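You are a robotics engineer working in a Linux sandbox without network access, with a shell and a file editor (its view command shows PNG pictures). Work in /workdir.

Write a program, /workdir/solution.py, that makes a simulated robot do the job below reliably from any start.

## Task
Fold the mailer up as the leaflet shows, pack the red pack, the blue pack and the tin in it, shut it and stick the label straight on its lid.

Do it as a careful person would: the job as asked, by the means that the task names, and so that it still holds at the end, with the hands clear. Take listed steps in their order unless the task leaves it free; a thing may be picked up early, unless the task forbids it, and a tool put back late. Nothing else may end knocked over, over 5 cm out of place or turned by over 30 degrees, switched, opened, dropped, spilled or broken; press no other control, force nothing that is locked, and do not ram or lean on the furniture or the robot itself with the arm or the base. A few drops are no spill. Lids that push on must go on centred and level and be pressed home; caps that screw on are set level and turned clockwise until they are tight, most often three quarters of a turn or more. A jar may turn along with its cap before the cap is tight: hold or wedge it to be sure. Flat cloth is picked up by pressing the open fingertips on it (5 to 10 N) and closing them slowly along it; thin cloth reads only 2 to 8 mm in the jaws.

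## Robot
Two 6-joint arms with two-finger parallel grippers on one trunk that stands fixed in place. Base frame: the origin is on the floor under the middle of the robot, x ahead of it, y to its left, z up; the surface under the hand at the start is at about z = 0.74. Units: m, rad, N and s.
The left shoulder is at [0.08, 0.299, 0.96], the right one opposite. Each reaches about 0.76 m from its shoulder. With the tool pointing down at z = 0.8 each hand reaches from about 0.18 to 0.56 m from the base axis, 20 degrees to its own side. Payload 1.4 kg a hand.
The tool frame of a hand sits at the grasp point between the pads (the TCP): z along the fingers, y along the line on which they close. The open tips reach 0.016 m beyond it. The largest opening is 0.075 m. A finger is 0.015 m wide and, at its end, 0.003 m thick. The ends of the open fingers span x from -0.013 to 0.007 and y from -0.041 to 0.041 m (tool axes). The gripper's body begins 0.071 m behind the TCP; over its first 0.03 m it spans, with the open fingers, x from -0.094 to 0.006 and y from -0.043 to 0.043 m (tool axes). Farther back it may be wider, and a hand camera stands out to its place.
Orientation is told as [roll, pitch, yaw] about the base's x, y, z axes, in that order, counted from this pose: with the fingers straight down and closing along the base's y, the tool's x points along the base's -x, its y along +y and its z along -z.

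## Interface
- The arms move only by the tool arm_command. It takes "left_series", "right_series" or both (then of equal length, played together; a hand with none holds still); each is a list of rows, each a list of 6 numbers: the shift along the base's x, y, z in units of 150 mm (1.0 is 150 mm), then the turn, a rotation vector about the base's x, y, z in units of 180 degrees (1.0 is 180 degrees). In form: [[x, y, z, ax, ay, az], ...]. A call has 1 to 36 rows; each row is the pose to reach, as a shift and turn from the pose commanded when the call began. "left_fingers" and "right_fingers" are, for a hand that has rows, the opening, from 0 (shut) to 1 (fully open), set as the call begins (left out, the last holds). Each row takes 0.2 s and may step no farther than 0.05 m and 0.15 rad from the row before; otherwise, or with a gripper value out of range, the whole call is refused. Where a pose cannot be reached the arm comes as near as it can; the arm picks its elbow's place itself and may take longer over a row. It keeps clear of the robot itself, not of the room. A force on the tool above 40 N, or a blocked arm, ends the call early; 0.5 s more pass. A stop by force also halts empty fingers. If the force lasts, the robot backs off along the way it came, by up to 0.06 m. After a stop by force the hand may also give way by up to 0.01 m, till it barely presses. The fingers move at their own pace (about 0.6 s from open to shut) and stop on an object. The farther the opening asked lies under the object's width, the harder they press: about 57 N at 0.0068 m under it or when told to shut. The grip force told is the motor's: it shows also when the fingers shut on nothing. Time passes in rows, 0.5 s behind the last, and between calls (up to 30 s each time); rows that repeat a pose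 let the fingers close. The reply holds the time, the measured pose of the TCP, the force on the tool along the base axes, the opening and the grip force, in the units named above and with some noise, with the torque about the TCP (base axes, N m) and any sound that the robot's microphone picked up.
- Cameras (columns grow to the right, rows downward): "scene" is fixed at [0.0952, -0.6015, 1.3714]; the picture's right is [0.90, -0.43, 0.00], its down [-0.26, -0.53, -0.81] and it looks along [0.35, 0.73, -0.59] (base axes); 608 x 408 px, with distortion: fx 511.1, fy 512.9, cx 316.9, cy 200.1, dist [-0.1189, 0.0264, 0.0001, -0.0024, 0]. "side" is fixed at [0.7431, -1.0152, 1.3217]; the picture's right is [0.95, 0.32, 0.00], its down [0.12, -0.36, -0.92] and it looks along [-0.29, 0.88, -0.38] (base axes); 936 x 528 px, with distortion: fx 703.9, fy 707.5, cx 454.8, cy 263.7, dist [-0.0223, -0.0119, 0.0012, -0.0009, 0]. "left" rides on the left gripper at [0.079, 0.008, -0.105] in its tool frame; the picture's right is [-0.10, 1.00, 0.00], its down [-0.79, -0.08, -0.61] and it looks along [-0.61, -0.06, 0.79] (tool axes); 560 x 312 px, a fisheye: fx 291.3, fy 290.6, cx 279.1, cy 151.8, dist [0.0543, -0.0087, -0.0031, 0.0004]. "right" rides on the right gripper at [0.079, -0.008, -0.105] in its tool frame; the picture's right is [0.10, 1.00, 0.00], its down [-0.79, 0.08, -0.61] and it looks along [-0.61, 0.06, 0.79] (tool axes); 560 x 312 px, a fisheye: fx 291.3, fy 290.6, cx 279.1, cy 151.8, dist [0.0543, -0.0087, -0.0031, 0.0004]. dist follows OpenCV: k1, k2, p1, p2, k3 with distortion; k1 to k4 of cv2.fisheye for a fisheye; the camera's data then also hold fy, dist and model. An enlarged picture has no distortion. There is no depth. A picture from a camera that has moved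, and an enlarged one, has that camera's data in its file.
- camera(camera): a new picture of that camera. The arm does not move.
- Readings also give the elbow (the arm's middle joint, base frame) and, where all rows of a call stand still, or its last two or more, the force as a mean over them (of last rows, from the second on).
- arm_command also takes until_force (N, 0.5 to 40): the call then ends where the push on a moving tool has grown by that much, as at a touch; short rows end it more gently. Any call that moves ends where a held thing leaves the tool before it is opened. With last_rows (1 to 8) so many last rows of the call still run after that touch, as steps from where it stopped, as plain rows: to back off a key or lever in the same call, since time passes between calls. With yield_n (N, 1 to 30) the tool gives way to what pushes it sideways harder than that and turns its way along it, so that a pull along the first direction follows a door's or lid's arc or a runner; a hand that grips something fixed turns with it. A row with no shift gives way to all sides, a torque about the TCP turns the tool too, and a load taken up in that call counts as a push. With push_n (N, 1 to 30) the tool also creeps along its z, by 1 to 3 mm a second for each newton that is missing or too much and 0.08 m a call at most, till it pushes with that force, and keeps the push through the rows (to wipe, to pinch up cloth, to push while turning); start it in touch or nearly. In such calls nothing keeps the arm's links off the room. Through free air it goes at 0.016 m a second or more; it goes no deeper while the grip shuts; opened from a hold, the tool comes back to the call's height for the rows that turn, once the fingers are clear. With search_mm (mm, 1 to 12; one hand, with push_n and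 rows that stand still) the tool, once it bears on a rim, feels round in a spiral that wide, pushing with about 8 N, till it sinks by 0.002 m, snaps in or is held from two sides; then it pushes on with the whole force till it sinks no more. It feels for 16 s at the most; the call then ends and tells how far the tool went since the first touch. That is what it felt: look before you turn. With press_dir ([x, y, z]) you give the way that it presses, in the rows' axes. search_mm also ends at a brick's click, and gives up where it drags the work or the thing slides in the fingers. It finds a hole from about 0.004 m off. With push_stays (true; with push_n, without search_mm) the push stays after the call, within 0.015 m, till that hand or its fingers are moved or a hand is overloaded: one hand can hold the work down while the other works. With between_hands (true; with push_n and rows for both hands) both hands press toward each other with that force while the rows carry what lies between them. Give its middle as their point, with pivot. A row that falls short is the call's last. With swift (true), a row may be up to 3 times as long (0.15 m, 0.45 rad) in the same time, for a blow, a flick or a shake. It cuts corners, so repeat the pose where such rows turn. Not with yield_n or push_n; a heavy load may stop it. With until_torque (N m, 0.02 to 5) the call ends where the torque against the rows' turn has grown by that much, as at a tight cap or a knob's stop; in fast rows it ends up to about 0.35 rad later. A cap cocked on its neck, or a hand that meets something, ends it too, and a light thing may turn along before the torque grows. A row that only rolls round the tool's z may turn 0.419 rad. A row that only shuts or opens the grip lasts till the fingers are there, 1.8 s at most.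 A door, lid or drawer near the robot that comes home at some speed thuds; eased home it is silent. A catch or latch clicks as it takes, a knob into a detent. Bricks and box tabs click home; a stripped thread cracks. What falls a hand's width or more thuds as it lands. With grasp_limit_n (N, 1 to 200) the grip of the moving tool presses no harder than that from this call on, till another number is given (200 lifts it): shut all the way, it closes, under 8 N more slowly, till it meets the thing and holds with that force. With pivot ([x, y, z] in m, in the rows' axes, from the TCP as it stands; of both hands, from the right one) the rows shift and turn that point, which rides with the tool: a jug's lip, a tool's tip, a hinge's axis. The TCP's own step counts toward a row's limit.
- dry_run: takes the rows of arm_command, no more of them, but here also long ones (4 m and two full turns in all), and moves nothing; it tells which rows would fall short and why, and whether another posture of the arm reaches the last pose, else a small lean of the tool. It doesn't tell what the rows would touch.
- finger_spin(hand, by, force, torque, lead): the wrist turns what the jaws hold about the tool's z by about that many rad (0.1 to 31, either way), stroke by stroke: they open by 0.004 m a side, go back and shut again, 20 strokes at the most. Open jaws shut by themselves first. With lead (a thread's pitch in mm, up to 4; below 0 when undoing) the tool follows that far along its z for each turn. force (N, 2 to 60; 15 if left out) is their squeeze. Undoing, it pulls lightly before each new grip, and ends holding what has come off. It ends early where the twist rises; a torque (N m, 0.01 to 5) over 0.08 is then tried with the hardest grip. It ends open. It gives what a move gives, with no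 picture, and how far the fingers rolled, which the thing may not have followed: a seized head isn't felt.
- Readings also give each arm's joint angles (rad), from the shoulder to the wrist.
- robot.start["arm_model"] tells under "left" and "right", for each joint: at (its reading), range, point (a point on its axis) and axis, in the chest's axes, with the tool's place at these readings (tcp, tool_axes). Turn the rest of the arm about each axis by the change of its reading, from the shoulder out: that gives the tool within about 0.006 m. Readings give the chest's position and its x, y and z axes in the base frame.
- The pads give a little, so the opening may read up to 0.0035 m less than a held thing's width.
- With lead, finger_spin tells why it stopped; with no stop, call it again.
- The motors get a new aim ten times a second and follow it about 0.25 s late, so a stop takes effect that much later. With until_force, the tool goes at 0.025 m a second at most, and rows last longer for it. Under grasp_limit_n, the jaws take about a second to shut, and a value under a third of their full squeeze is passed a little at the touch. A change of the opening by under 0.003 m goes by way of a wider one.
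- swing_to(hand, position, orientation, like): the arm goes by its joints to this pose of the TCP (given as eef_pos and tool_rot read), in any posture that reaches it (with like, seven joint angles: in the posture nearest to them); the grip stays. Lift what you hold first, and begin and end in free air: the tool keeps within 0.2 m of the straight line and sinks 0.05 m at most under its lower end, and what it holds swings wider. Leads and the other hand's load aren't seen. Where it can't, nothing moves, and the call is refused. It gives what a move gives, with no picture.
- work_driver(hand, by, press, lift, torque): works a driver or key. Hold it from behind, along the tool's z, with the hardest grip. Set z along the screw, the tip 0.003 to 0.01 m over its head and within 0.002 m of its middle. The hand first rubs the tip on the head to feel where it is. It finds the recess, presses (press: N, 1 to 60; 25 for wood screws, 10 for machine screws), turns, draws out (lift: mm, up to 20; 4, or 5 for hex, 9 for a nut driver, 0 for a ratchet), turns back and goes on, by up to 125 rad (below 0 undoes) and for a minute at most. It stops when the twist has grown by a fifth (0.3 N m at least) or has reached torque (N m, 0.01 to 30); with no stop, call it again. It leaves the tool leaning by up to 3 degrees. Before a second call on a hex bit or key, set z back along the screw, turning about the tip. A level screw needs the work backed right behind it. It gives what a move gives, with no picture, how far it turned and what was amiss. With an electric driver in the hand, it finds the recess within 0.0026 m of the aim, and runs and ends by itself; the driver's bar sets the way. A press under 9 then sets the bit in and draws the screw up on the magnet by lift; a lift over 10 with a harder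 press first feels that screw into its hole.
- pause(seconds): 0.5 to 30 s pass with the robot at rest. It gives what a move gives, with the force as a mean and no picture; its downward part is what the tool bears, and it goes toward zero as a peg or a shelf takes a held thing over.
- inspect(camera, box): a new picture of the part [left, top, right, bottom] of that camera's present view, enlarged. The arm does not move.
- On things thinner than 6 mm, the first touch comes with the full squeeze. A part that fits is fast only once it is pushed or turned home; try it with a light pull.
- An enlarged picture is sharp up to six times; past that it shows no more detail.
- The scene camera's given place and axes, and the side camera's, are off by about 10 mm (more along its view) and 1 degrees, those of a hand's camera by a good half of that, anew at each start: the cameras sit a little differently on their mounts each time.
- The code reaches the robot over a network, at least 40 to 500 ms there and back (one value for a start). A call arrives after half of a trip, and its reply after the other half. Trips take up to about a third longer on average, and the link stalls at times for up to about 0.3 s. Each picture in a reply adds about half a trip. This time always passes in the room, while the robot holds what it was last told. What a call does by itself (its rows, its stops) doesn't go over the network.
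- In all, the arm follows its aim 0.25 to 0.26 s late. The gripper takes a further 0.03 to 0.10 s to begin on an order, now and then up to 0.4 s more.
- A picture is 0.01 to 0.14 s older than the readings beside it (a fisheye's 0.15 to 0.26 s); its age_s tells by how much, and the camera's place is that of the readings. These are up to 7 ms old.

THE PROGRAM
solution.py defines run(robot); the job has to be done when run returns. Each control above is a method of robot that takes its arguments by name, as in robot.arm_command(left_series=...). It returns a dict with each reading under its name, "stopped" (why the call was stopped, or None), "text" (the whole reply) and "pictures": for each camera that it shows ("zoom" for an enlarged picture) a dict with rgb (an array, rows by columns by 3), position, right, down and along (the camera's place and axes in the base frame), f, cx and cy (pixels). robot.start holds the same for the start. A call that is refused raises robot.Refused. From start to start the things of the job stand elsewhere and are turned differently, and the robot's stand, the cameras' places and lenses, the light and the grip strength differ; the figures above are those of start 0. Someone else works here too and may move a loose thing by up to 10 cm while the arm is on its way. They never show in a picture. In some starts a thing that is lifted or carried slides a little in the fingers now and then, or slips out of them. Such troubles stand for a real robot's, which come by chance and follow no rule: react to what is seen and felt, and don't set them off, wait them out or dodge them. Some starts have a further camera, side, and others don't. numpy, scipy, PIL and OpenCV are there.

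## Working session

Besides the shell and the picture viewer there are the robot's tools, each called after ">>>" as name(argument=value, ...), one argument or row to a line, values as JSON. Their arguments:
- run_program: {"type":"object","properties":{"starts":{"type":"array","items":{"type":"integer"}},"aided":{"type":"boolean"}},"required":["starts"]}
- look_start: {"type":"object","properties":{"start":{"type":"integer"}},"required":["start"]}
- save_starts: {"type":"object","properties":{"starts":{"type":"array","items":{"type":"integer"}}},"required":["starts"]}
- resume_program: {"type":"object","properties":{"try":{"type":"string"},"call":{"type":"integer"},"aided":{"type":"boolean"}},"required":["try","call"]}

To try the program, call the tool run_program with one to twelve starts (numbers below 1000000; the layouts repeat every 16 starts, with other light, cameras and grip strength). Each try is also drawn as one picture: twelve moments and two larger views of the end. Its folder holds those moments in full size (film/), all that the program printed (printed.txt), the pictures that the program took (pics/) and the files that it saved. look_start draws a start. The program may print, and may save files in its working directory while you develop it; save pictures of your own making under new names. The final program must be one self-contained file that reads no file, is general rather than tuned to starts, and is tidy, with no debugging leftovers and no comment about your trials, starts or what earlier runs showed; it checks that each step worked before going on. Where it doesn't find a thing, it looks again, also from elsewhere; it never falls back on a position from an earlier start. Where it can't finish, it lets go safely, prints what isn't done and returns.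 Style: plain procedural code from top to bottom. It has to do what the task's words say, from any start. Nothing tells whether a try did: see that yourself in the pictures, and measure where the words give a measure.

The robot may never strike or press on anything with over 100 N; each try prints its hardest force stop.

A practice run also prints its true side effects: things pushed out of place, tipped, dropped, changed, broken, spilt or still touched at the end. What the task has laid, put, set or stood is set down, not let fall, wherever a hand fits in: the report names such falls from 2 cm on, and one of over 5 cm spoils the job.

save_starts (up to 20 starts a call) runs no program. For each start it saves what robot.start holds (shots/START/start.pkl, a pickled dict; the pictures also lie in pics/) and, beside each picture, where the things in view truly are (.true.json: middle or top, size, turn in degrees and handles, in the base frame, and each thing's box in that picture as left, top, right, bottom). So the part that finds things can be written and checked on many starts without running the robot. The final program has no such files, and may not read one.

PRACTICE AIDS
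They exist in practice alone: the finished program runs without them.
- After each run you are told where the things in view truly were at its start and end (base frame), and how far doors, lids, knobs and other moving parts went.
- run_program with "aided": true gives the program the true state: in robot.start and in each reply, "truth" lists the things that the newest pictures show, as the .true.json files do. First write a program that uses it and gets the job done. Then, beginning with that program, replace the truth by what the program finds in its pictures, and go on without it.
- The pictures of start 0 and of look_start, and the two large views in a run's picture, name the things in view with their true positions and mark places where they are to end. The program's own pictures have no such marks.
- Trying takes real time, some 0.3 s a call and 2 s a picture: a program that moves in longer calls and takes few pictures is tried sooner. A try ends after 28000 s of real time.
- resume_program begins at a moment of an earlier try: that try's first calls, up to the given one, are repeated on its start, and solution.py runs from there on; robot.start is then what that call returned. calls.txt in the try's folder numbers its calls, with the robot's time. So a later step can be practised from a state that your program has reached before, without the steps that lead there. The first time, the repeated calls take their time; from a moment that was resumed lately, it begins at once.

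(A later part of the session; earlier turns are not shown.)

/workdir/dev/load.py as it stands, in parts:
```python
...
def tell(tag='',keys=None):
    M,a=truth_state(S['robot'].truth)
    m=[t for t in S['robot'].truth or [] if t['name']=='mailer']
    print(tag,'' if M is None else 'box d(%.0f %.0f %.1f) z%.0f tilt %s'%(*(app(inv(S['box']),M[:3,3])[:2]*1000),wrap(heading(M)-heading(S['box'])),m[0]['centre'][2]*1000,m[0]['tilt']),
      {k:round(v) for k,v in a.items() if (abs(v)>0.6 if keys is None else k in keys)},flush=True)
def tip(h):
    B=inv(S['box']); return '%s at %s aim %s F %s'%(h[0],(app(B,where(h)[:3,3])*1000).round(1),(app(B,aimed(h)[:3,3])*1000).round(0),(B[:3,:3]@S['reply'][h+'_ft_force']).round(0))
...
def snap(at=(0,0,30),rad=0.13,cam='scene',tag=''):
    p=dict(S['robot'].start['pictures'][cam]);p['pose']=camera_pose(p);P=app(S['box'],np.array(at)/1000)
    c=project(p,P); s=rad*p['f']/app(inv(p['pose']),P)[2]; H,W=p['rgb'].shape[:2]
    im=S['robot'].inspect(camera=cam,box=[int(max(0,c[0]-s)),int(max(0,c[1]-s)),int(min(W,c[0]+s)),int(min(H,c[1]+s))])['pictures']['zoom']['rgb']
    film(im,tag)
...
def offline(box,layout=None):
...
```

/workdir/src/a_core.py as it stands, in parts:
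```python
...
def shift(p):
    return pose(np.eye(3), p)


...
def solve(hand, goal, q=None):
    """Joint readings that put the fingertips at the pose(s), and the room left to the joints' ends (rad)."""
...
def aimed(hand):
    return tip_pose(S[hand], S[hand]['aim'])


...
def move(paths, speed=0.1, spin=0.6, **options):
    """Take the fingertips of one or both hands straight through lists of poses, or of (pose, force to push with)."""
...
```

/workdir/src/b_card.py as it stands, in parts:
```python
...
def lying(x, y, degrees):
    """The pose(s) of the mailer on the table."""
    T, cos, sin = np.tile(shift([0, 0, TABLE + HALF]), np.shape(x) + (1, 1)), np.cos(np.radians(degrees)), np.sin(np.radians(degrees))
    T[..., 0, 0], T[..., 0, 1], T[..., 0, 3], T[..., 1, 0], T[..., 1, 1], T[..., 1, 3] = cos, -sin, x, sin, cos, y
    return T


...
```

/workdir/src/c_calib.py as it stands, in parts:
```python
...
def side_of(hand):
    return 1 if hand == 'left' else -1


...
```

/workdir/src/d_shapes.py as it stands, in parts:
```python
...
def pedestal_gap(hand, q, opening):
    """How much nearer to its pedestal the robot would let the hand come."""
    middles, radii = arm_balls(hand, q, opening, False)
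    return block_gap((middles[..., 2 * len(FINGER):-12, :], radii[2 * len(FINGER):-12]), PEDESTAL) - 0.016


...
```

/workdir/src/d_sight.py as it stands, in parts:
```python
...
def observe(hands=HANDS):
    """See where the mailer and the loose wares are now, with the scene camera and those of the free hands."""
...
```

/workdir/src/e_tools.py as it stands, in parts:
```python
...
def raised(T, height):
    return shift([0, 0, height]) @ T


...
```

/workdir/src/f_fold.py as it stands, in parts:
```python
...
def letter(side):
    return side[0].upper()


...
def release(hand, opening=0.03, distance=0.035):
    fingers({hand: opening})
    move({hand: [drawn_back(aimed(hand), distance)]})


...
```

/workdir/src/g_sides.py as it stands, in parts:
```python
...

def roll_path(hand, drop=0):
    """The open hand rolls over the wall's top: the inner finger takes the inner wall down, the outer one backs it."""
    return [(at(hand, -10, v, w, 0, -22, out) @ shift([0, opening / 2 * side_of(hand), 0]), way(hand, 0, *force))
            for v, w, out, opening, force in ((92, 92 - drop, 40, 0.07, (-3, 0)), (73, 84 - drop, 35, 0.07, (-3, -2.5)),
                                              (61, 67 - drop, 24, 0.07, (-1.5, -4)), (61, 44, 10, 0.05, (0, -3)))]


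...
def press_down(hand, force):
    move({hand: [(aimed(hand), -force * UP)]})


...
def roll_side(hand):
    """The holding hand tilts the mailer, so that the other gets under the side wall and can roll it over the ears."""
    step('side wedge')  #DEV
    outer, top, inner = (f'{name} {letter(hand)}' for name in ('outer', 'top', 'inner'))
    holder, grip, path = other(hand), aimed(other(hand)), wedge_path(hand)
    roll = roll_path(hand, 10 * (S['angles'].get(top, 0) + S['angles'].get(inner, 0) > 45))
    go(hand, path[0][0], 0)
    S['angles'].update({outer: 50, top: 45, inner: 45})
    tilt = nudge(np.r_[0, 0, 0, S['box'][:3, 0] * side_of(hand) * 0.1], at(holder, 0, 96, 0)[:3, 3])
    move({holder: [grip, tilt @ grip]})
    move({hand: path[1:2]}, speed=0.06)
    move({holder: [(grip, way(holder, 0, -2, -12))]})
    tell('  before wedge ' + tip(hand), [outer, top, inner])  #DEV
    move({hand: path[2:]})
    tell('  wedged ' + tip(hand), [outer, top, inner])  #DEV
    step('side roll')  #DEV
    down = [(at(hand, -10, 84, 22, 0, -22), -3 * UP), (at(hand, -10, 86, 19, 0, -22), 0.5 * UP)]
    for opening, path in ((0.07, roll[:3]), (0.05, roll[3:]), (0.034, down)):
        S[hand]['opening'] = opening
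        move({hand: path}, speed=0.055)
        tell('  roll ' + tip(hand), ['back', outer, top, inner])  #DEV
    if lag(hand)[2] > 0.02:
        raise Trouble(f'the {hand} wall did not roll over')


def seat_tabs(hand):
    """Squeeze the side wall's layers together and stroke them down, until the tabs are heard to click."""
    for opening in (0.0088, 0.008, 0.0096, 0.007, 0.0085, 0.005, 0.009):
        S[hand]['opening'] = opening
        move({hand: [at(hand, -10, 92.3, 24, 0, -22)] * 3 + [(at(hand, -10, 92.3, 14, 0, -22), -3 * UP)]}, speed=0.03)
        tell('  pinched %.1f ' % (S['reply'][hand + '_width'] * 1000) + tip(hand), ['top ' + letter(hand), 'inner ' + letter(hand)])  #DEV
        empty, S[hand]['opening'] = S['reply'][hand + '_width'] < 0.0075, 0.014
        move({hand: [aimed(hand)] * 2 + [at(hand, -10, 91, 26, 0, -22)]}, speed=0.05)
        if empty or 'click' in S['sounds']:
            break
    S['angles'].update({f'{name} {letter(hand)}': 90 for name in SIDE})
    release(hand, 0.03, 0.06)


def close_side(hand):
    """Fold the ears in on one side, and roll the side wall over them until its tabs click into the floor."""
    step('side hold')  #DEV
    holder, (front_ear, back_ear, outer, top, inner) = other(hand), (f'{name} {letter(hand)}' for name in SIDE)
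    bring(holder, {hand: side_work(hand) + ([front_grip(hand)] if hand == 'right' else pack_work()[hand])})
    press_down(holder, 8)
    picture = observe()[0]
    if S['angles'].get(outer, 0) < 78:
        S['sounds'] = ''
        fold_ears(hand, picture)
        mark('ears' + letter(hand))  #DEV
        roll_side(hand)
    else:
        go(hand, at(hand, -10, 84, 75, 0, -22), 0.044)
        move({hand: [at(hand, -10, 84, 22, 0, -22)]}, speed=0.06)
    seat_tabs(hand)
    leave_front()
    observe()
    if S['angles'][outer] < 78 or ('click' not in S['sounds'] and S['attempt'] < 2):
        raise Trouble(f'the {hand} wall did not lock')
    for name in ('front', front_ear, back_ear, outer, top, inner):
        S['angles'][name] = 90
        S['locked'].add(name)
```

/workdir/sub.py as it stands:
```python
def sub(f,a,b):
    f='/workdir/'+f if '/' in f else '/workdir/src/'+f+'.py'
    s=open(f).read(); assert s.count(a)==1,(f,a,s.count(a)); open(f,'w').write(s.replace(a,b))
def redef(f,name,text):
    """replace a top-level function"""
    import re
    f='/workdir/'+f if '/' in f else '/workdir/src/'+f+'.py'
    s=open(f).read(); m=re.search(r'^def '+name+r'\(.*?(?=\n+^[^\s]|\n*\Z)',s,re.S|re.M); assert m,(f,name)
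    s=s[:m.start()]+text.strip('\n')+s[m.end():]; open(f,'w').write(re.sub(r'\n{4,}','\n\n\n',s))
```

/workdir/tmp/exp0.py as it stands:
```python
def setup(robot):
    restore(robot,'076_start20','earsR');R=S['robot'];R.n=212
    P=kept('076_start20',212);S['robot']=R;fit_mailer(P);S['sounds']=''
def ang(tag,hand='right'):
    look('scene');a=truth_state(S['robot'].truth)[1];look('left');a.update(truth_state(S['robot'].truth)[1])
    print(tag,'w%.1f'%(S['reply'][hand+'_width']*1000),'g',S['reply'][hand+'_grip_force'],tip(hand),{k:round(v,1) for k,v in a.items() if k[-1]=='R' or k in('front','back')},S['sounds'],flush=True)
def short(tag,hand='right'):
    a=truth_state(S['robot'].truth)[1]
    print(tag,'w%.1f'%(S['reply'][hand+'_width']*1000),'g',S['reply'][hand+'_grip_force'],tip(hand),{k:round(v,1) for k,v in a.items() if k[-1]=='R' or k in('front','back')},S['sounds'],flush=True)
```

```bash
cd /workdir && ./log 900 076_start20 | grep -A22 "raise_wall_front" | cut -c1-220; ./log 900 075_start16 | grep -B2 -A1 " ear [rl]" | cut -c1-200;  cat src/f_fold.py
```

```text
MARK raise_wall_front call 181 t=359.8 real=361
 plan side hold left 20 [38 10 12] [38 10 12]
 pinch take 2.2
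OBS 190 take err [2.3 2.5 -0.4] 0.98 backEL=-3/-2 back=81/79 backER=-4/nan frontEL=-2/-2 front=90/90 frontER=-1/nan
 ear r at [42.8 -64.4 22.4] aim [40 -62 20] F [-2 -2 1] box d(-3 12 5.4) {front:90 back:76 feL:-2 beR:133 wing R:2}
 ear r at [-55.4 -76.2 9.9] aim [-38 -62 20] F [-3 -5 1] box d(-4 11 4.5) {front:90 back:75 feL:-2 top L:1 feR:39 beR:75}
OBS 203 nudge err [1.9 2.6 -0.1] 0.97 backEL=-3/-2 back=91/86 backER=92/nan frontEL=-2/-2 front=90/90 frontER=92/nan
 ear seen beR 0.35 0.19
 ear seen feR 0.1 0.43
 ear r at [-39.7 -61.7 19.4] aim [-38 -62 20] F [-1 0 0] box d(-13 4 0.7) {front:90 back:86 feL:-2 top L:1 feR:162 beR:75}
OBS 212 nudge err [2.1 2.6 -0.4] 0.98 backEL=-3/-2 back=91/86 backER=92/nan frontEL=-2/-2 front=90/90 frontER=92/91
 ear seen beR 0.33 0.17
 ear seen feR 0.27 0.1
MARK earsR call 212 t=446.2 real=469
 before wedge r at [-9.1 -205.6 6.3] aim [-10 -200 8] F [1 -3 1] box d(-17 8 -0.6) {outer R:8 top R:4 inner R:4}
 wedged r at [-11.9 -113.3 95.5] aim [-10 -120 93] F [-0 -1 -1] box d(-17 8 -0.5) {outer R:75 top R:7 inner R:6}
 roll r at [-13.2 -85.1 52.8] aim [-10 -93 53] F [-1 -1 3] box d(-17 8 -0.5) {back:80 top R:66 inner R:17}
 roll r at [-12.2 -80.3 39.3] aim [-10 -86 40] F [-2 1 2] box d(-17 8 -0.5) {back:81 outer R:88 top R:74 inner R:47}
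 roll r at [-7.1 -81.3 23.6] aim [-10 -86 19] F [1 2 2] box d(-17 7 -0.6) {back:81 outer R:88 top R:75 inner R:74}
 pinched 9.4 r at [-7.5 -92.1 22.2] aim [-10 -92 14] F [0 -0 9] box d(-17 7 -0.6) {top R:69 inner R:111}
 pinched 8.4 r at [-7.6 -93.8 21.4] aim [-10 -92 14] F [-0 -1 10] box d(-18 6 -0.4) {top R:68 inner R:112}
 pinched 9.4 r at [-9.4 -94.2 17.4] aim [-10 -92 14] F [-1 -2 4] box d(-17 6 -0.4) {top R:69 inner R:111}
 pinched 9.1 r at [-8.1 -94.3 19.9] aim [-10 -92 14] F [1 0 10] box d(-17 5 -0.4) {top R:68 inner R:112}
 pinch take 2.1
OBS 275 take err [0.9 1.8 0.6] 0.98 backEL=-3/-2 back=81/78 backER=-4/nan frontEL=-2/-2 front=90/90 frontER=-1/-1
 ear r at [40.7 -67.7 18.5] aim [40 -62 20] F [-3 -2 1] box d(-5 -1 1.0) {front:90 back:75 lid:5 feL:-2 feR:-1 beR:156}
 ear r at [-40.2 -61.9 18.1] aim [-39 -63 20] F [-1 -1 1] box d(-5 -1 1.3) {front:90 back:74 feL:-2 top L:1 feR:161 beR:89}
OBS 288 nudge err [0.6 1.1 0.5] 0.98 backEL=-2/-2 back=90/86 backER=92/nan frontEL=-2/-2 front=90/90 frontER=92/90
--
 pinch take 2.2
OBS 331 take err [0 1 0.6] 0.98 backEL=-4/nan back=89/86 frontEL=-2/nan
 ear l at [39.5 66.9 18.4] aim [40 62 20] F [-2 1 1] box d(-1 0 0.6) {front:90 back:86 beL:157 outer L:1 top L:1 wing L:-1 inner R:98}
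 ear l at [-39.9 63 17 ] aim [-38 63 20] F [-1 1 1] box d(-2 -1 0.6) {front:91 feL:163 outer L:1 top L:1  back:86}
 [call 339] {stopped:stopped in row 19 (left hand):the arm was blocked; the commanded pose is now the measured one stops so far:1 stopped in row 19 (left hand):the arm was blocked; the commanded pose 
# ---------------------------------------------------------------- the front and back walls

def letter(side):
    return side[0].upper()


def ear_prys(side, wall):
    ear, u = f'{wall} ear {letter(side)}', 78 if wall == 'back' else -78
    return [pry_path(at(side, u, 143.8, -1.5, yaw, back, 7), ear, way(side, 0, -1, 0), 8, [{ear: a} for a in (4, 20, 38)])
            for yaw, back in ((0, -10), (0, -22), (0, 3), (180, 10), (180, 22), (180, -3))]


def lift_ear(hand, wall, work):
    """Pin the floor, and bend an ear up far enough for a finger to get under it."""
    step(wall + ' pry')  #DEV
    ear, path = f'{wall} ear {letter(hand)}', roomiest(hand, ear_prys(hand, wall))
    spots = [at(hand, u, v, 1.5)[:3, 3] for u, v in ((-20, -75), (20, -75), (-20, -30))]
    hold(other(hand), spots, path[::3] + work, way(hand, 0, 4, 0))
    if not lifted(hand, wall):
        S['angles'][ear] = 0
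        pry(hand, path)
        S['angles'][ear] = 16
        tell('  pried')  #DEV
    brace(other(hand), 0, 0)


def ear_grip(side, wall, wall_angle, ear_angle=45, slant=77, camera=1):
    ear, end = f'{wall} ear {letter(side)}', 1 if wall == 'back' else -1
    return gripping(side, ear, {wall: wall_angle, ear: ear_angle}, (end * 85, 119), 90 - end * (90 - slant), camera)


def wall_grip(side, wall, angle, bend=0):
    ear, end = f'{wall} ear {letter(side)}', 1 if wall == 'back' else -1
    angles = {wall: angle, ear: bend + np.interp(angle, [110, 150, 168], [0, -14, -26])}
    return raised(gripping(side, ear, angles, (end * 89, 123), 90 - end * 27, end), np.interp(angle, [100, 130], [0.012, 0]))


def beside_ear(hand, T):
    return shift(way(hand, 0, 0.037, 0.001)) @ T


def scoop(hand, T):
    """Slip the lower finger under a slightly raised ear, and pinch it."""
    go(hand, beside_ear(hand, T), 0.028)
    settle([hand])
    move({hand: [T]}, speed=0.04)
    pinch(hand)


def release(hand, opening=0.03, distance=0.035):
    fingers({hand: opening})
    move({hand: [drawn_back(aimed(hand), distance)]})


def carry(hand, poses, goal, force=0, **options):
    """Go through poses in the mailer's frame, while the hand's grip slides the mailer to a spot."""
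    route = lying(*slide_route(spot_of(S['box']), goal, len(poses)).T)
    move({hand: [(T, -force * UP) for T in route @ inv(S['box']) @ poses]}, **options)
    S['box'] = route[-1]


def lifted(side, wall):
    return max(S['angles'].get(wall, 0), S['angles'].get(f'{wall} ear {letter(side)}', 0)) > 14


def first_work(hand, wall):
    grip = ear_grip(hand, wall, 0)
    return {hand: [grip, beside_ear(hand, grip)] + ([] if lifted(hand, wall) else ear_prys(hand, wall)[0][::3])}


def drag_path(hand, route):
    """A finger's way on the blank along a route, as far out on the hand's own side as there is room."""
    frames, s = panel_frames(np.eye(4), S['angles']), side_of(hand)
    spots = [app(frames[name], np.array([u, side_of(side) * v, 1.5]) / 1000) for side in HANDS
             for name, u, v in (('floor', -20, 50), ('front', -80, 60), ('back', 85, 70), ('lid', 170, 70), ('lid', 215, 40),
                                ('outer ' + letter(side), 0, 125), ('inner ' + letter(side), 0, 182))]
    tracks = [(route @ [*spot, 1])[:, :3] for spot in spots if spot[2] < 0.004]
    tracks.sort(key=lambda track: (track[:, 0].min() < S['edge'] + 0.02) - (s * (track - route[:, :3, 3])[:, 1]).min())
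    poses = roomiest(hand, ([touching(pose(R, p), -UP) for p in track] for track in tracks[:5] for R in stances(hand)[::-1]))
    return list(zip(poses, 2.5 * unit(np.gradient(np.array(poses)[:, :3, 3], axis=0)) - 6 * UP))


def drag(goal):
    """Slide the blank to a spot under a finger of each hand."""
    here, paths = spot_of(S['box']), {}
    route = lying(*np.r_[[here], slide_route(here, goal, 6)].T)
    for hand in HANDS:
        paths[hand] = drag_path(hand, route)
        go(hand, raised(paths[hand][0][0], 0.01), 0)
    move({hand: [(path[0][0], -6 * UP)] for hand, path in paths.items()}, speed=0.03)
    move({hand: path[:-1] for hand, path in paths.items()}, speed=0.06)
    S['box'] = route[-1]
    steer({hand: path[-1:] for hand, path in paths.items()}, 3)
    move({hand: [(where(hand), -3 * UP), raised(where(hand), 0.03)] for hand in HANDS})


def bring_round(wall):
    """Slide and turn the blank until it lies where there is room for all the work on a wall."""
    step('round')  #DEV
    here, best = spot_of(S['box']), (-np.inf, None, None, None)
    spots = spot_grid(here)
    for hand in HANDS:
        rooms, sweeps = zip(*(stage_room((angles, {}, {h: ride.get(h, [])[::2] + work.get(h, []) for h in {*ride, *work}}), spots, origin)
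                              for (angles, ride, work), origin in zip(wall_stages(hand, wall), (here, spots, spots))))
        merit = sum(map(worth, rooms)) / 3 + worth(rooms[0]) - bother(spots, here, sum(sweeps, []))
        merit[0] += 0.008
        index = merit.argmax()
        best = max(best, (merit[index], hand, spots[index], [(m[index], r) for m, r in sum(sweeps, [])]), key=lambda entry: entry[0])
    _, hand, goal, sweeps = best
    print('   round', hand, round(best[0] * 1000), here * [100, 100, 1], goal * [100, 100, 1])  #DEV
    least = 0.002
    for _ in range(8):
        here = spot_of(S['box'])
        if np.linalg.norm((goal - here) / [0.03, 0.03, 8]) < 1:
            if has_room(first_work(hand, wall), least) or (goal == here).all():
                return
            least -= 0.004
        make_way(sweeps)
        step('round')  #DEV
        drag(slide_route(here, goal, 1 + int(abs(goal[2] - here[2]) / 76))[0])
        observe()


def wall_stages(hand, wall):
    second, angles = other(hand), [{**S['angles'], wall: a} for a in (0, 35, 120, 88)]
    rides = [[raised(ear_grip(hand, wall, a), z) for a, z in ((25, 0), (45, 0), (62, 0.012))],
             [wall_grip(second, wall, a) for a in (82, 101, 120)], [wall_grip(second, wall, a) for a in (112, 102, 92)]]
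    taking, pressing = wall_grip(second, wall, 62), {hand: [back_press(hand)]} if wall == 'back' else {}
    after = first_work('left', 'front') if wall == 'back' else {'left': [front_grip('left')]}
    return [(angles[0], {}, first_work(hand, wall)),
            (angles[1], {hand: rides[0]}, {hand: [drawn_back(rides[0][-1], 0.035)], second: [taking, drawn_back(taking, 0.035)]}),
            (angles[2], {second: rides[1]}, {second: [wall_grip(second, wall, a) for a in (135, 152)], **pressing}),
            (angles[3], {second: rides[2]}, {**after, second: [drawn_back(rides[2][-1], 0.035), *after.get(second, [])]})]


def back_press(hand):
    return at(hand, -25, 45, 42, -25, 0, 28)


def take(hand, T, opening=0.045, distance=0.035):
    go(hand, drawn_back(T, distance), opening)
    move({hand: [T]}, speed=0.06)
    pinch(hand)


def start_wall(hand, wall, place):
    """Turn a wall two thirds of the way up by one of its ears, and keep hold of it."""
    ear, angle = f'{wall} ear {letter(hand)}', S['angles'].get(wall, 0)
    grip = ear_grip(hand, wall, 0) if angle < 14 else ear_grip(hand, wall, angle, min(S['angles'].get(ear, 0) + 13, 45))
    lift_ear(hand, wall, [grip])
    step(wall + ' first')  #DEV
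    scoop(hand, grip)
    let_go(other(hand), 0.05)
    stand_by(other(hand))
    S['angles'][wall] = 30
    carry(hand, wall_stages(hand, wall)[1][1][hand], place, 1.5)
    S['angles'].update({wall: 62, ear: 45})
    tell('  turned ' + tip(hand), [wall])  #DEV


def raise_wall(wall):
    """A wall is too short a lever for its stiff crease, so it is turned by its ears, first one and then the other.

    It is then pressed nearly flat on the floor, from where it springs back to upright."""
    begun = int(S['angles'].get(wall, 0) > 48)
    if S['angles'].get(wall, 0) > 74:
        return
    if not begun and (wall == 'back' or not has_room(first_work('left', wall), 0.002)):
        bring_round(wall)
    step(wall + ' plan')  #DEV
    hand, places = best_plan({h: wall_stages(h, wall)[begun:] for h in HANDS})
    second = other(hand)
    if not begun:
        start_wall(hand, wall, places[1])
    step(wall + ' second')  #DEV
    take(second, wall_grip(second, wall, S['angles'][wall], S['angles'].setdefault(f'{wall} ear {letter(second)}', 0)))
    if not begun:
        release(hand)
    stand_by(hand, lying(*places[-2]))
    step(wall + ' over')  #DEV
    carry(second, wall_stages(hand, wall)[2][1][second], places[-2], 2)
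    finish_wall(hand, wall, places[-1])
    observe()
    if S['angles'][wall] < 74:
        raise Trouble(f'the {wall} wall sprang back')


def finish_wall(hand, wall, place):
    second = other(hand)
    move({second: [(wall_grip(second, wall, a), -3 * UP) for a in (135, 152)]}, wait=20 * (wall == 'front'))
    tell('  over ' + tip(second), [wall])  #DEV
    S['angles'].update({wall: 140, f'{wall} ear {letter(hand)}': 0})
    if wall == 'back':
        go(hand, raised(back_press(hand), 0.05), 0)
        move({hand: [raised(back_press(hand), 0.015), (back_press(hand), -8 * UP)]}, speed=0.06, wait=25)
        look('scene');tell('  pressed ' + tip(hand) + tip(second))  #DEV
        let_go(hand, 0.05)
        stand_by(hand, lying(*place))
    move({second: [wall_grip(second, wall, a) for a in (135, 120)]})
    S['angles'][wall] = 84
    step(wall + ' carry')  #DEV
    carry(second, wall_stages(hand, wall)[3][1][second], place)
    release(second)
    stand_by(second)
```

```bash
cd /workdir && cat src/e_xplan.py src/k_main.py src/d_shapes.py
```

```text
# ---------------------------------------------------------------- choosing where the mailer stands
# A stage is (the creases' angles, {hand: poses on the way to a place}, {hand: poses at that place}).
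# All poses are given for the place where the mailer is now.

def make_dots():
    """Points all over the blank, close together along its outer edge, and their panels."""
    inner = [((u / 1000, v / 1000, 0), index) for index, panel in enumerate(PANELS.values())
             for u, v in product(range(-70, 275, 50), range(-175, 176, 50))
             if cv2.pointPolygonTest(np.float32(panel[3]), (u, v), False) > 0]
    return map(np.array, zip(*inner, *zip(RIM[RIM_FREE][::5], RIM_PANEL[RIM_FREE][::5])))


DOTS, DOT_PANEL = make_dots()


def dots_at(spots, angles):
    """The mailer as balls of no size, for spots (..., 3) of x, y and heading."""
    frames = np.array(list(panel_frames(np.eye(4), angles).values()))[DOT_PANEL]
    dots = np.einsum('nij,nj->ni', frames[:, :3, :3], DOTS) + frames[:, :3, 3]
    places = lying(*np.moveaxis(spots, -1, 0))
    return dots @ np.swapaxes(places[..., :3, :3], -1, -2) + places[..., None, :3, 3], np.zeros(len(dots))


def slide_route(a, b, count):
    """Spots between two others, so that the blank turns about its own middle."""
    def middle(spots):
        return 0.065 * np.stack([np.cos(np.radians(spots[..., 2])), np.sin(np.radians(spots[..., 2])), 0 * spots[..., 2]], -1)
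    route = np.linspace(a + middle(a), b + middle(b), count + 1, axis=-2)[..., 1:, :]
    return route - middle(route)


def stage_room(stage, spots, origin):
    """For each spot, the room that a stage has there and on the way from the origin, and the balls that it sweeps."""
    angles, ride, work = stage
    room, swept = [spots[:, 0] - S['edge'] - 0.03], [dots_at(slide_route(origin, spots, 5), angles)]
    for hand, steps, route in ([(h, steps, slide_route(origin, spots, len(steps))) for h, steps in ride.items()]
                               + [(h, steps, spots[:, None]) for h, steps in work.items()]):
        q, spare = solve(hand, lying(*np.moveaxis(route, -1, 0)) @ inv(S['box']) @ [with_force(step)[0] for step in steps])
        middles, radii = arm_balls(hand, q, 0.03)
        some = np.r_[0:2 * len(FINGER):7, 2 * len(FINGER):len(radii) - 10]
        swept.append((middles[..., some, :], radii[some]))
        room += [0.1 * spare.min(1) + 0.004, pedestal_gap(hand, q, 0.03).min(1)]
    for block in [S['things'][name] for name in S['things'] if name not in WARES]:
        cramped = np.maximum(0, 0.02 - block_gap(dots_at(origin, angles), block)) * (np.ndim(origin) == 1)
        room.append((block_gap(swept[0], block) + np.linspace(cramped, 0, 5, axis=-1)).min(1) + 0.006)
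        room += [block_gap(balls, block).min(1) - 0.004 for balls in swept[1:]]
    return np.min(room, 0), swept


def spot_grid(origin):
    return np.array([origin] + [(x, y, a) for x in np.arange(max(0.29, S['edge'] + 0.045), 0.47, 0.02)
                                for y in np.arange(-0.1, 0.23, 0.025) for a in range(-24, 25, 6)])


def worth(room):
    return np.minimum(room, 0.02) + 20 * np.minimum(room - 0.008, 0)


def bother(spots, origin, swept):
    """The price of a long slide, and of each ware that has to make way."""
    hits = [np.min([block_gap(balls, S['things'][name]).min(1) for balls in swept], 0) < 0.012 for name in WARES if name in S['things']]
    return 0.025 * np.linalg.norm((spots - origin) * [1, 1, 0.003], axis=1) + 0.003 * sum(hits)


def plan_places(stages):
    """A score, a spot for each stage (for the first, the present one) and all balls that are swept."""
    origin, least, toll, places, sweeps = spot_of(S['box']), 0.02, 0, [], []
    for stage in stages:
        spots = spot_grid(origin) if places else origin[None]
        room, swept = stage_room(stage, spots, origin)
        cost = bother(spots, origin, swept)
        best = np.argmax(worth(room) - cost)
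        origin, least, toll = spots[best], min(least, room[best]), toll + cost[best]
        places.append(origin)
        sweeps += [(middles[best], radii) for middles, radii in swept]
        if least < -0.01:
            return -np.inf, None, None
    return least - toll, places, sweeps


def best_plan(choices):
    """Of {choice: stages}, the best choice and its spots; the wares are moved out of its way."""
    plans = {choice: plan_places(stages) for choice, stages in choices.items()}
    choice = max(plans, key=lambda choice: plans[choice][0])
    if plans[choice][1] is None:
        raise Trouble('there is no room to work on the mailer')
    print('   plan', STEP[0], choice, round(plans[choice][0] * 1000), *[(p*[100,100,1]).round().astype(int) for p in plans[choice][1]])  #DEV
    make_way(plans[choice][2])
    return choice, plans[choice][1]


def has_room(work, least=0.0):
    here = spot_of(S['box'])
    return stage_room((S['angles'], {}, work), here[None], here)[0][0] > least


def free_place(name, grasp, sweeps):
    """A place for a ware toward the far left corner, and its distance from all things and from what will be swept."""
    half, xs = np.array(SIZES[name]) / 2, np.arange(S['edge'] + 0.06, 0.68, 0.015)
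    spots = np.array([(x, y, TABLE + half[2]) for x in xs for y in np.arange(0.14, 0.45, 0.015)])
    places = np.array([shift(spot) for spot in spots])
    q, rooms = solve('left', [places @ grasp, places @ grasp_on(name, 42)])
    gaps = [*(rooms - 0.03), *pedestal_gap('left', q, 0.07)]
    hand = spots[:, None] + [[0.028 - half[0], 0, 0], [half[0] - 0.028, 0, 0], [0, -0.017, 0], [0, 0.017, 0]], 0.03
    gaps += [block_gap(hand, block) - 0.015 * (n not in WARES) for n, block in S['things'].items() if n != name]
    for middles, radii in sweeps + [dots_at(spot_of(S['box']), S['angles'])]:
        low = middles[..., 2] - radii < TABLE + 0.045
        beyond = np.maximum(np.abs(middles[low] - spots[:, None]) - half, 0)
        gaps.append((np.linalg.norm(beyond, axis=2) - np.broadcast_to(radii, low.shape)[low]).min(1, initial=1))
    gaps = np.minimum(np.min(gaps, 0), 0.02)
    best = (gaps + spots[:, :2] @ [0.01, 0.02]).argmax()
    return places[best], gaps[best]


def make_way(sweeps):
    """Move the wares that lie where the mailer or the arms will pass, if there is a better place for them."""
    for name in 2 * [name for name in WARES if name in S['things'] and S['holder'] != 'left']:
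        gap = min(block_gap(balls, S['things'][name]).min() for balls in sweeps)
        if gap < 0.007 and free_place(name, grasp_on(name, 25), sweeps)[1] > max(gap + 0.008, 0.002):
            put_aside(name, sweeps)
# ---------------------------------------------------------------- the job

def back_off():
    """Ease off, put back or let go of what is held, and take the hands clear."""
    S['holder'] = None
    for hand in sorted(HANDS, key=lambda hand: -S[hand]['push'][2]):
        arm = S[hand]
        arm.update(aim=joints(hand), push=np.zeros(3), plan=[])
        try:
            if len(arm['load']):
                go(hand, raised(S['picked'][1], 0.035))
                set_down(*S['picked'], 0.015)
            if aimed(hand)[2, 3] < TABLE + 0.19 or arm['opening'] == 0:
                release(hand, max(arm['opening'], 0.025), 0.04)
            stand_by(hand)
        except (Trouble, S['robot'].Refused):
            clear, room = solve(hand, raised(aimed(hand), 0.05), arm['aim'])
            if room > -0.5:
                follow({hand: joint_track([arm['aim'], clear], 0.05)})


def persist(action, arguments):
    """Do a step, each of which ends with a check; where it fails, look again and go on from what is seen."""
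    for attempt in range(4):
        S['attempt'] = attempt
        try:
            if attempt:
                back_off()
            if attempt and action is not survey:
                observe()
            action(*arguments)
            mark('_'.join([action.__name__, *arguments]))  #DEV
            return True
        except (Trouble, S['robot'].Refused) as trouble:
            print('Trouble:', trouble)
            troubled()  #DEV
    return False


STEPS = [('look the table over', survey), ('find the wares', find_wares),
         ('raise the back wall', raise_wall, 'back'), ('raise the front wall', raise_wall, 'front'),
         ('lock the right side', close_side, 'right'), ('lock the left side', close_side, 'left'), ('pack the wares', pack_all),
         ('fold the left wing', fold_wing, 'left'), ('fold the right wing', fold_wing, 'right'), ('shut the lid', shut_lid),
         ('stick the label on', stick_label), ('press the label down', press_label)]


def work_through(steps):
    for index, (_, action, *arguments) in enumerate(steps):
        if not persist(action, arguments):
            persist(back_off, [])
            print('Not done:', ', '.join(entry[0] for entry in steps[index:]))
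            return
    print('The mailer is folded, packed, shut and labelled.')


def run(robot):
    begin(robot)
    work_through(STEPS)
# ---------------------------------------------------------------- clearances
# The arms are strings of balls (x, y, z, radius); things are blocks (pose, half sizes).

def beads(a, b, radius, count, end_radius=None):
    return np.linspace([*a, radius], [*b, radius if end_radius is None else end_radius], count) / 1000


FINGER = np.concatenate([beads((4.5, 1.3, 14.7), (2.5, 3.5, -12), 1.3, 6, 3.5), beads((1.5, 4.5, -19), (-5, 11, -52), 4.5, 4, 11),
                         beads((-4, 1.3, 14.7), (-48, 4, -38), 1.3, 10, 4), beads((-58, 6, -46), (-86, 9, -58), 6, 3, 9),
                         beads((-8, 3, -4), (-35, 12, -55), 3, 5, 12)])
PALM = np.concatenate([beads((x, -27, -77), (x, 27, -77), 16, 3) for x in (-12, -45, -78)]
                      + [beads((-44, 0, -100), (-44, 0, -170), 31, 4), beads((0, 0, -122), (60, 0, -122), 9, 4),
                         beads((84, 0, -118), (84, 0, -118), 22, 1)])
PEDESTAL = (shift([0.05, 0, 0.685]), np.array([0.1, 0.45, 0.2]))
MAST = (shift([0, 0, 1.2]), np.array([0.04, 0.04, 0.35]))


def arm_balls(hand, q, opening, truly=True):
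    """Balls that cover the fingers, the hand and the arm at joint readings (..., 6), truly or as the robot reckons."""
    arm = S[hand]
    T, axes, p = chain(arm, q + arm['offset'] + arm['sag'] * gravity_load(arm, q) if truly else q)
    finger = FINGER + [0, opening / 2, 0, 0]
    local = np.concatenate([finger, finger * [1, -1, 1, 1], PALM * [1, 1 + 11 * opening, 1, 1], arm['load']])
    middles = [local[:, :3] @ np.swapaxes(T[..., :3, :3], -1, -2) + T[..., None, :3, 3]]
    forearm = p[..., 3, :] - p[..., 2, :]
    knee = p[..., 2, :] + 0.057 * forearm + 0.231 * np.cross(forearm, axes[..., 2, :])
    radii = [local[:, 3]]
    for a, b, sizes in ((p[..., 4, :], p[..., 4, :] + 0.034 * side_of(hand) * axes[..., 4, :], [40, 39]),
                        (p[..., 3, :], knee, [54, 52, 48, 44] + [40] * 4), (p[..., 2, :], p[..., 1, :], [40] * 7)):
        middles.append(np.linspace(a, b, len(sizes), axis=-2))
        radii.append(np.array(sizes) / 1000)
    return app(arm['base'] if truly else np.eye(4), np.concatenate(middles, -2)), np.concatenate(radii)


def block_gap(balls, block):
    beyond = np.abs(app(inv(block[0]), balls[0])) - block[1]
    return (np.linalg.norm(np.maximum(beyond, 0), axis=-1) + np.minimum(beyond.max(-1), 0) - balls[1]).min(-1)


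def pedestal_gap(hand, q, opening):
    """How much nearer to its pedestal the robot would let the hand come."""
    middles, radii = arm_balls(hand, q, opening, False)
    return block_gap((middles[..., 2 * len(FINGER):-12, :], radii[2 * len(FINGER):-12]), PEDESTAL) - 0.016


def ball_gap(a, b):
    square = (a[0] ** 2).sum(-1)[..., None] + (b[0] ** 2).sum(-1)[..., None, :] - 2 * a[0] @ np.swapaxes(b[0], -1, -2)
    return (np.sqrt(np.maximum(square, 0)) - a[1][:, None] - b[1]).min((-1, -2))


def panel_gaps(balls, name, frame):
    """Each ball's distance from a panel."""
    local, outline = app(inv(frame), balls[0]), cv2.convexHull(np.float32(PANELS[name][3]))[:, 0] / 1000
    normals = unit((np.roll(outline, -1, 0) - outline)[:, ::-1] * [1, -1])
    beside, above = (local[..., :2] @ normals.T - (outline * normals).sum(1)).max(-1), np.abs(local[..., 2]) - HALF
    return np.hypot(np.maximum(beside, 0), np.maximum(above, 0)) - balls[1]


def clearances(hand, q, opening, angles):
    """The arm's distances from the mailer, the table, other things and the robot itself, at joint readings (..., 6)."""
    balls, partner = arm_balls(hand, q, opening), S[other(hand)]
    frames = panel_frames(S['box'], angles)
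    near = (balls[0][..., :-10, :], balls[1][:-10])
    told = partner['aim'] + joint_load(partner, partner['aim'], partner['push']) / STIFFNESS
    card = np.min([panel_gaps(near, name, frames[name]) for name in PANELS], 0)
    ends = np.flatnonzero(np.tile(FINGER[:, 2] > -0.015, 2))
    return dict(mailer=card.min(-1), body=np.delete(card, ends, -1).min(-1),
                table=(near[0][..., 2] - near[1]).min(-1) - TABLE,
                things=np.min([block_gap(near, block) for block in [MAST, *S['things'].values()]], 0),
                pedestal=np.minimum(pedestal_gap(hand, q, opening), block_gap(near, PEDESTAL) - 0.005),
                partner=np.min([ball_gap(balls, arm_balls(other(hand), posture, partner['opening']))
                                for posture in (partner['aim'], told, *partner.get('plan', []))], 0) - 0.015)
```

```bash
cd /workdir && cat > tmp/e2.py <<'E'
from sub import *
redef('g_sides','roll_path','''def roll_path(hand, curled=False):
    """The open hand rolls over the wall's top: the inner finger takes the inner wall down, the outer one backs it."""
    if curled:
        stops = [(112, 92, 42, (0, 0)), (76, 72, 42, (-1.5, 0)), (52, 74, 40, (-2.5, 0)), (56, 54, 24, (-1.5, -3))]
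    else:
        stops = [(92, 92, 40, (-3, 0)), (73, 84, 35, (-3, -2.5)), (61, 67, 24, (-1.5, -4))]
    return [(at(hand, -10, v, w, 0, -22, out) @ shift([0, (0.035 if i < 3 else 0.025) * side_of(hand), 0]), way(hand, 0, *force))
            for i, (v, w, out, force) in enumerate(stops + [(61, 44, 10, (0, -3))])]
''')
sub('g_sides','''roll_path(hand, 10 * (S['angles'].get(top, 0) + S['angles'].get(inner, 0) > 45))''','''roll_path(hand, S['angles'].get(top, 0) + S['angles'].get(inner, 0) > 45)''')
redef('g_sides','seat_tabs','''def seat_tabs(hand):
    """Squeeze the side wall's layers together just so that the fingers can stroke them down, until the tabs click."""
    opening = 0.0084
    for _ in range(7):
        S[hand]['opening'] = opening
        move({hand: [at(hand, -10, 92.3, 27, 0, -22)] * 3})
        width = S['reply'][hand + '_width']
        if not 0.0075 < width < 0.016:
            break
        move({hand: [(at(hand, -10, 92.3, 14, 0, -22), -15 * UP)]}, speed=0.03, wait=1)
        tell('  pinched %.1f %.1f ' % (S['reply'][hand + '_width'] * 1000, S['reply'][hand + '_grip_force']) + tip(hand), ['top ' + letter(hand), 'inner ' + letter(hand)])  #DEV
        stuck = lag(hand)[2] > 0
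        opening += 0.0004 if stuck else -0.0003
        if stuck:
            move({hand: [raised(aimed(hand), lag(hand)[2])]})
        S[hand]['opening'] = 0.014
        move({hand: [aimed(hand), at(hand, -10, 91, 28, 0, -22)]}, speed=0.05)
        if 'click' in S['sounds']:
            break
    S['angles'].update({f'{name} {letter(hand)}': 90 for name in SIDE})
    release(hand, min(2.5 * width + 0.007, 0.075), 0.06)
''')
sub('g_sides','''    press_down(holder, 8)''','''    press_down(holder, 13)''')
sub('e_xplan','''    for hand, steps, route in (''','''    if 74 < angles.get('front', 0) < 110:
        room.append(np.maximum(room[0] - 0.024 - 0.0017 * np.abs(spots[:, 2]), 0.003))
    for hand, steps, route in (''')
E
PYTHONPATH=. python3 tmp/e2.py
cat > tmp/exp.py <<'E'
exec(open('/workdir/tmp/exp0.py').read())
def experiment(robot):
    setup(robot);hand='right'
    roll_side(hand)
    S[hand]['opening']=.0088
    move({hand:[at(hand,-10,92.3,24,0,-22)]*9});short('pinch')
    S['angles'].update({f'{name} R': 90 for name in SIDE})
    release(hand,.03,.06);observe();short('released');snap((0,-90,35),.09,'side','open')
    roll_side(hand);seat_tabs(hand);short('end')
E
cat > show <<'E'
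#!/bin/bash
grep -v "^ *\.$" $(ls -d /workdir/runs/${1:-0}* | tail -1)/printed.txt | sed -e "s/'//g; s/np.float64//g; s/  */ /g; s/ z74. tilt 0//; s/\. / /g; s/\[ /[/g" | cut -c1-${2:-220}; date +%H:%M
E
chmod +x show
```

```text
(no output)
```

>>> resume_program(
  try="076_start20",
  call=212,
  aided=true,
)

```text
start 20: the program ran to its end; ended at 516 s after 36 calls; force stops 1, the hardest at 40 N; side effects: mailer is still touched; mailer front is still touched; mailer right inner is still touched; picture: runs/078_start20/film.png
truly, at the start (base frame, m): mailer middle [0.403, 0.15, 0.741], turned -118.0 degrees; red pack middle [0.367, 0.456, 0.751], turned -153.0 degrees; mailer inside top [0.406, 0.148, 0.743], turned -118.0 degrees; blue pack middle [0.494, 0.415, 0.751], turned 163.0 degrees; tin middle [0.589, 0.315, 0.75], turned 180.0 degrees; label middle [0.586, -0.268, 0.815], turned -81.0 degrees; mailer right front ear middle [0.273, 0.086, 0.741], turned to -0.0 degrees (shut 90.0, open 0.0); mailer right wall top middle [0.328, 0.011, 0.741], turned to 0.0 degrees (shut 90.0, open 0.0); mailer right inner wall middle [0.313, -0.017, 0.741], turned to 0.0 degrees (shut 90.0, open 0.0); mailer left front ear middle [0.384, 0.293, 0.741], turned to -0.0 degrees (shut 90.0, open 0.0); mailer right outer wall middle [0.344, 0.04, 0.741], turned to -0.0 degrees (shut 90.0, open 0.0); mailer front wall middle [0.328, 0.19, 0.741], turned to 0.0 degrees (shut 90.0, open 0.0); mailer left outer wall middle [0.462, 0.26, 0.741], turned to -0.0 degrees (shut 90.0, open 0.0); mailer right back ear middle [0.422, 0.007, 0.741], turned to 0.0 degrees (shut 90.0, open 0.0); mailer left wall top middle [0.477, 0.288, 0.741],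 turned to 0.0 degrees (shut 90.0, open 0.0); mailer left inner wall middle [0.492, 0.316, 0.741], turned to 0.0 degrees (shut 90.0, open 0.0)
truly, at the end (base frame, m): mailer middle [0.376, 0.096, 0.741], turned -77.0 degrees; red pack middle [0.367, 0.456, 0.751], turned -153.0 degrees; mailer inside top [0.38, 0.097, 0.743], turned -77.0 degrees; blue pack middle [0.494, 0.415, 0.751], turned 163.0 degrees; tin middle [0.589, 0.315, 0.75], turned 180.0 degrees; label middle [0.586, -0.268, 0.815], turned -81.0 degrees; mailer right front ear middle [0.365, -0.001, 0.769], turned to 89.5 degrees (shut 90.0, open 0.0); mailer right outer wall middle [0.397, 0.003, 0.771], turned to 89.9 degrees (shut 90.0, open 0.0); mailer right inner wall middle [0.396, 0.01, 0.774], turned to 109.9 degrees (shut 90.0, open 0.0); mailer right wall top middle [0.397, 0.006, 0.801], turned to 67.9 degrees (shut 90.0, open 0.0); mailer right back ear middle [0.431, 0.014, 0.772], turned to 89.5 degrees (shut 90.0, open 0.0); mailer front wall middle [0.321, 0.084, 0.77], turned to 89.3 degrees (shut 90.0, open 0.0); mailer left front ear middle [0.294, 0.198, 0.769], turned to -2.3 degrees (shut 90.0, open 0.0); mailer left outer wall middle [0.348, 0.218, 0.742], turned to 0.7 degrees (shut 90.0, open 0.0); mailer back wall middle [0.435, 0.11, 0.77], turned to 82.5 degrees (shut 90.0, open 0.0); mailer left wall top middle [0.341, 0.25, 0.742], turned to 1.2 degrees (shut 90.0, open 0.0)
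truly, parts that move: mailer right front ear turns from 90 (shut) to 0 (open) degrees: -0 at the start, -0 to 90.7 on the way, 89.5 at the end; mailer right wall top turns from 90 (shut) to 0 (open) degrees: 0 at the start, 0 to 74.5 on the way, 67.9 at the end; mailer right inner wall turns from 90 (shut) to 0 (open) degrees: 0 at the start, 0 to 120.3 on the way, 109.9 at the end; mailer left front ear turns from 90 (shut) to 0 (open) degrees: -0 at the start, -2.4 to -0 on the way, -2.3 at the end; mailer right outer wall turns from 90 (shut) to 0 (open) degrees: -0 at the start, -0 to 90.4 on the way, 89.9 at the end; mailer front wall turns from 90 (shut) to 0 (open) degrees: 0 at the start, 0 to 90.1 on the way, 89.3 at the end; mailer left outer wall turns from 90 (shut) to 0 (open) degrees: -0 at the start, -0 to 2.5 on the way, 0.7 at the end; mailer right back ear turns from 90 (shut) to 0 (open) degrees: 0 at the start, 0 to 98.3 on the way, 89.5 at the end
                                                                                                                                                                                                                                                                                                                                                                                                                                                                                                                                                                                                                                                                                                                                                                                                                                                                                                                                                                                                                                                                                                                                                                                                                                                                                                                                                                                                                                                                       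                                                                                                                                                                                                                                                                                                                                                                                                                                                                                                                                                                                                                                                                                                                                                                                                                                                                                                                                                                                                                                                                                                                           .
```

```bash
cd /workdir && ./show
```

```text
 before wedge r at [-8.6 -205.7 6.9] aim [-10 -200 8.] F [1 -3 1.] box d(-17 8 -0.4) {outer R: 8, top R: 4, inner R: 4}
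 wedged r at [-11.8 -113.9 96.1] aim [-10 -120 93.] F [1 -2 -2.] box d(-16 8 -0.4) {outer R: 75, top R: 7, inner R: 6}
 roll r at [-13.7 -85.4 53.1] aim [-10 -93 53.] F [-3 -1 4.] box d(-16 8 -0.4) {outer R: 90, top R: 65, inner R: 17, back: 79}
 roll r at [-12.6 -80.5 40.7] aim [-10 -86 40.] F [-4 -1 3.] box d(-16 8 -0.4) {back: 81, outer R: 90, top R: 69, inner R: 49}
 roll r at [-7.3 -82.9 26.4] aim [-10 -86 19.] F [-0 0 2.] box d(-17 7 -0.4) {back: 81, outer R: 88, top R: 74, inner R: 75}
pinch w9.1 g 9.1 r at [-7.6 -93.2 26 ] aim [-10 -92 24.] F [2 -0 -0.] {front: 89.4, back: 82.4, front ear R: 89.6, back ear R: 89.6, outer R: 90.1, top R: 68.1, inner R: 111.8, wing R: 5.0} 
OBS 227 side roll err [3 -7 0.2] 0.97 backEL=-3/-2 back=86/82 backER=90/nan frontEL=-2/-2 front=91/89 frontER=90/90 outerR=84/nan topR=90/nan innerR=90/nan
released w74.9 g 0.1 r at [12.3 -178.9 197.8] aim [12 -179 199.] F [-4 -1 -1.] {front: 89.4, back: 81.6, front ear R: 89.5, wing R: 5.0} 
 before wedge r at [-11.2 -199.2 8.5] aim [-10 -200 8.] F [1 -0 1.] box d(-14 10 0.5) {outer R: 50, top R: 40, inner R: 60}
 wedged r at [-10.5 -109.6 97.1] aim [-10 -120 93.] F [-0 -0 -2.] box d(-14 10 0.5) {outer R: 50, top R: 40, inner R: 60}
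 roll r at [-13.4 -73 53.2] aim [-10 -79 52.] F [-1 -2 1.] box d(-14 10 0.5) {back: 79, outer R: 77, top R: 39, inner R: 60}
 roll r at [-11.9 -78.3 41.4] aim [-10 -86 40.] F [-3 -1 3.] box d(-14 10 0.5) {back: 79, outer R: 82, top R: 35, inner R: 86}
 roll r at [-9.5 -81.8 20.1] aim [-10 -86 19.] F [1 1 1.] box d(-14 10 0.5) {back: 80, outer R: 89, top R: 58, inner R: 96}
 pinched 9.6 6.5 r at [-11.1 -90.6 4.6] aim [-10 -92 14.] F [1 1 15.] box d(-14 9 0.5) {top R: 59, inner R: 120}
 pinched 9.1 8.7 r at [-11.9 -91.5 4.4] aim [-10 -92 14.] F [-0 1 14.] box d(-14 9 0.5) {top R: 65, inner R: 115}
 pinched 9.1 9.3 r at [-12 -92.6 4.4] aim [-10 -92 14.] F [-1 0 13.] box d(-14 8 0.2) {top R: 68, inner R: 112}
 pinched 9.1 14.1 r at [-12.1 -92.9 10.3] aim [-10 -92 14.] F [-1 0 15.] box d(-14 8 0.2) {top R: 68, inner R: 112}
 [call 248] {stopped: stopped in row 2 (right hand): the force on the tool passed its limit at 40 N (the readings are from after the stop); the commanded pose is now the measured one}
Traceback (most recent call last):
 File "solution.py", line 9, in run
 try: experiment(robot)
 ~~~~~~~~~~^^^^^^^
 File "<string>", line 9, in experiment
 File "/workdir/src/g_sides.py", line 177, in seat_tabs
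 move({hand: [aimed(hand), at(hand, -10, 91, 28, 0, -22)]}, speed=0.05)
 ~~~~^^^^^^^^^^^^^^^^^^^^^^^^^^^^^^^^^^^^^^^^^^^^^^^^^^^^^^^^^^^^^^^^^^
 File "/workdir/src/a_core.py", line 297, in move
 follow(tracks, pushes, **options)
 ~~~~~~^^^^^^^^^^^^^^^^^^^^^^^^^^^
 File "/workdir/src/a_core.py", line 273, in follow
 send(commands, **options)
 ~~~~^^^^^^^^^^^^^^^^^^^^^
 File "/workdir/src/a_core.py", line 195, in send
 play({h: list(chain(S[h], np.array(q))[0]) for h, q in commands.items()}, **options)
 ~~~~^^^^^^^^^^^^^^^^^^^^^^^^^^^^^^^^^^^^^^^^^^^^^^^^^^^^^^^^^^^^^^^^^^^^^^^^^^^^^^^^
 File "/workdir/src/a_core.py", line 248, in play
 give_up(HANDS, stopped)
 ~~~~~~~^^^^^^^^^^^^^^^^
 File "/workdir/src/a_core.py", line 208, in give_up
 raise Trouble(reason)
<run_path>.Trouble: stopped in row 2 (right hand): the force on the tool passed its limit at 40 N (the readings are from after the stop); the commanded pose is now the measured one

07:39
```

```bash
cd /workdir && cat > tmp/e2.py <<'E'
from sub import *
redef('g_sides','seat_tabs','''def palm_press(hand, height=0):
    return at(hand, 28, 92.3, 12 + height, 0, -54)


def seat_tabs(hand):
    """Hold the side wall's layers together loosely, and press on its top with the palm until the tabs click."""
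    S[hand]['opening'] = 0.011
    move({hand: [at(hand, -10, 92.3, 19, 0, -22)] * 2})
    width = S['reply'][hand + '_width']
    for opening, force in ((0.0096, 8), (0.0088, 14), (0.0078, 18), (0.0094, 20)):
        if width > 0.016 or 'click' in S['sounds']:
            break
        move({hand: [palm_press(hand, 9)]}, speed=0.06)
        S[hand]['opening'] = opening
        move({hand: [(palm_press(hand), -force * UP)]}, speed=0.02, wait=2)
        tell('  pinched %.1f %.1f ' % (S['reply'][hand + '_width'] * 1000, S['reply'][hand + '_grip_force']) + tip(hand), ['top ' + letter(hand), 'inner ' + letter(hand)])  #DEV
        snap((0,-90,35),.09,'side','press')  #DEV
    S[hand]['opening'] = min(2.5 * width, 0.075)
    S['angles'].update({f'{name} {letter(hand)}': 90 for name in SIDE})
    move({hand: [raised(aimed(hand), 0.005), at(hand, -15, 90, 80, 0, -30)]})
''')
E
PYTHONPATH=. python3 tmp/e2.py
cat > tmp/q.py <<'E'
exec(open('/workdir/dev/load.py').read())
offline((.38,.05,0),10);S['angles'].update(front=90,back=86)
for h in HANDS:
  for x in(.29,.33,.37,.41,.45):
    o=[]
    for y in(-.05,.02,.1):
      for a in(-12,12):
        S['box']=lying(x,y,a);q,r=solve(h,palm_press(h));o.append('%3d/%3d'%(r*57,pedestal_gap(h,q,.01)*1000))
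    print(h,x,*o)
E
python3 tmp/q.py
```

```text
left 0.29  30/ -5  35/-43  16/ -5  24/-43   4/-11   6/-43
left 0.33  35/ 26  37/ -3  22/ 17  27/ -3  12/  7  11/ -3
left 0.37  42/ 54  39/ 36  30/ 46  32/ 36  20/ 37  18/ 22
left 0.41  49/ 86  42/ 73  38/ 79  39/ 63  29/ 72  26/ 49
left 0.45  56/120  45/103  47/114  46/ 93  39/109  34/ 82
right 0.29  17/-43  11/ -5  34/-43  24/ -5  34/-43  41/ -5
right 0.33  21/ -3  18/ 13  37/ -3  29/ 22  36/ -3  46/ 31
right 0.37  27/ 31  26/ 42  41/ 36  36/ 50  37/ 36  52/ 59
right 0.41  33/ 58  34/ 76  44/ 69  44/ 83  40/ 76  59/ 91
right 0.45  41/ 89  43/112  47/ 99  52/118  42/109  63/125
```

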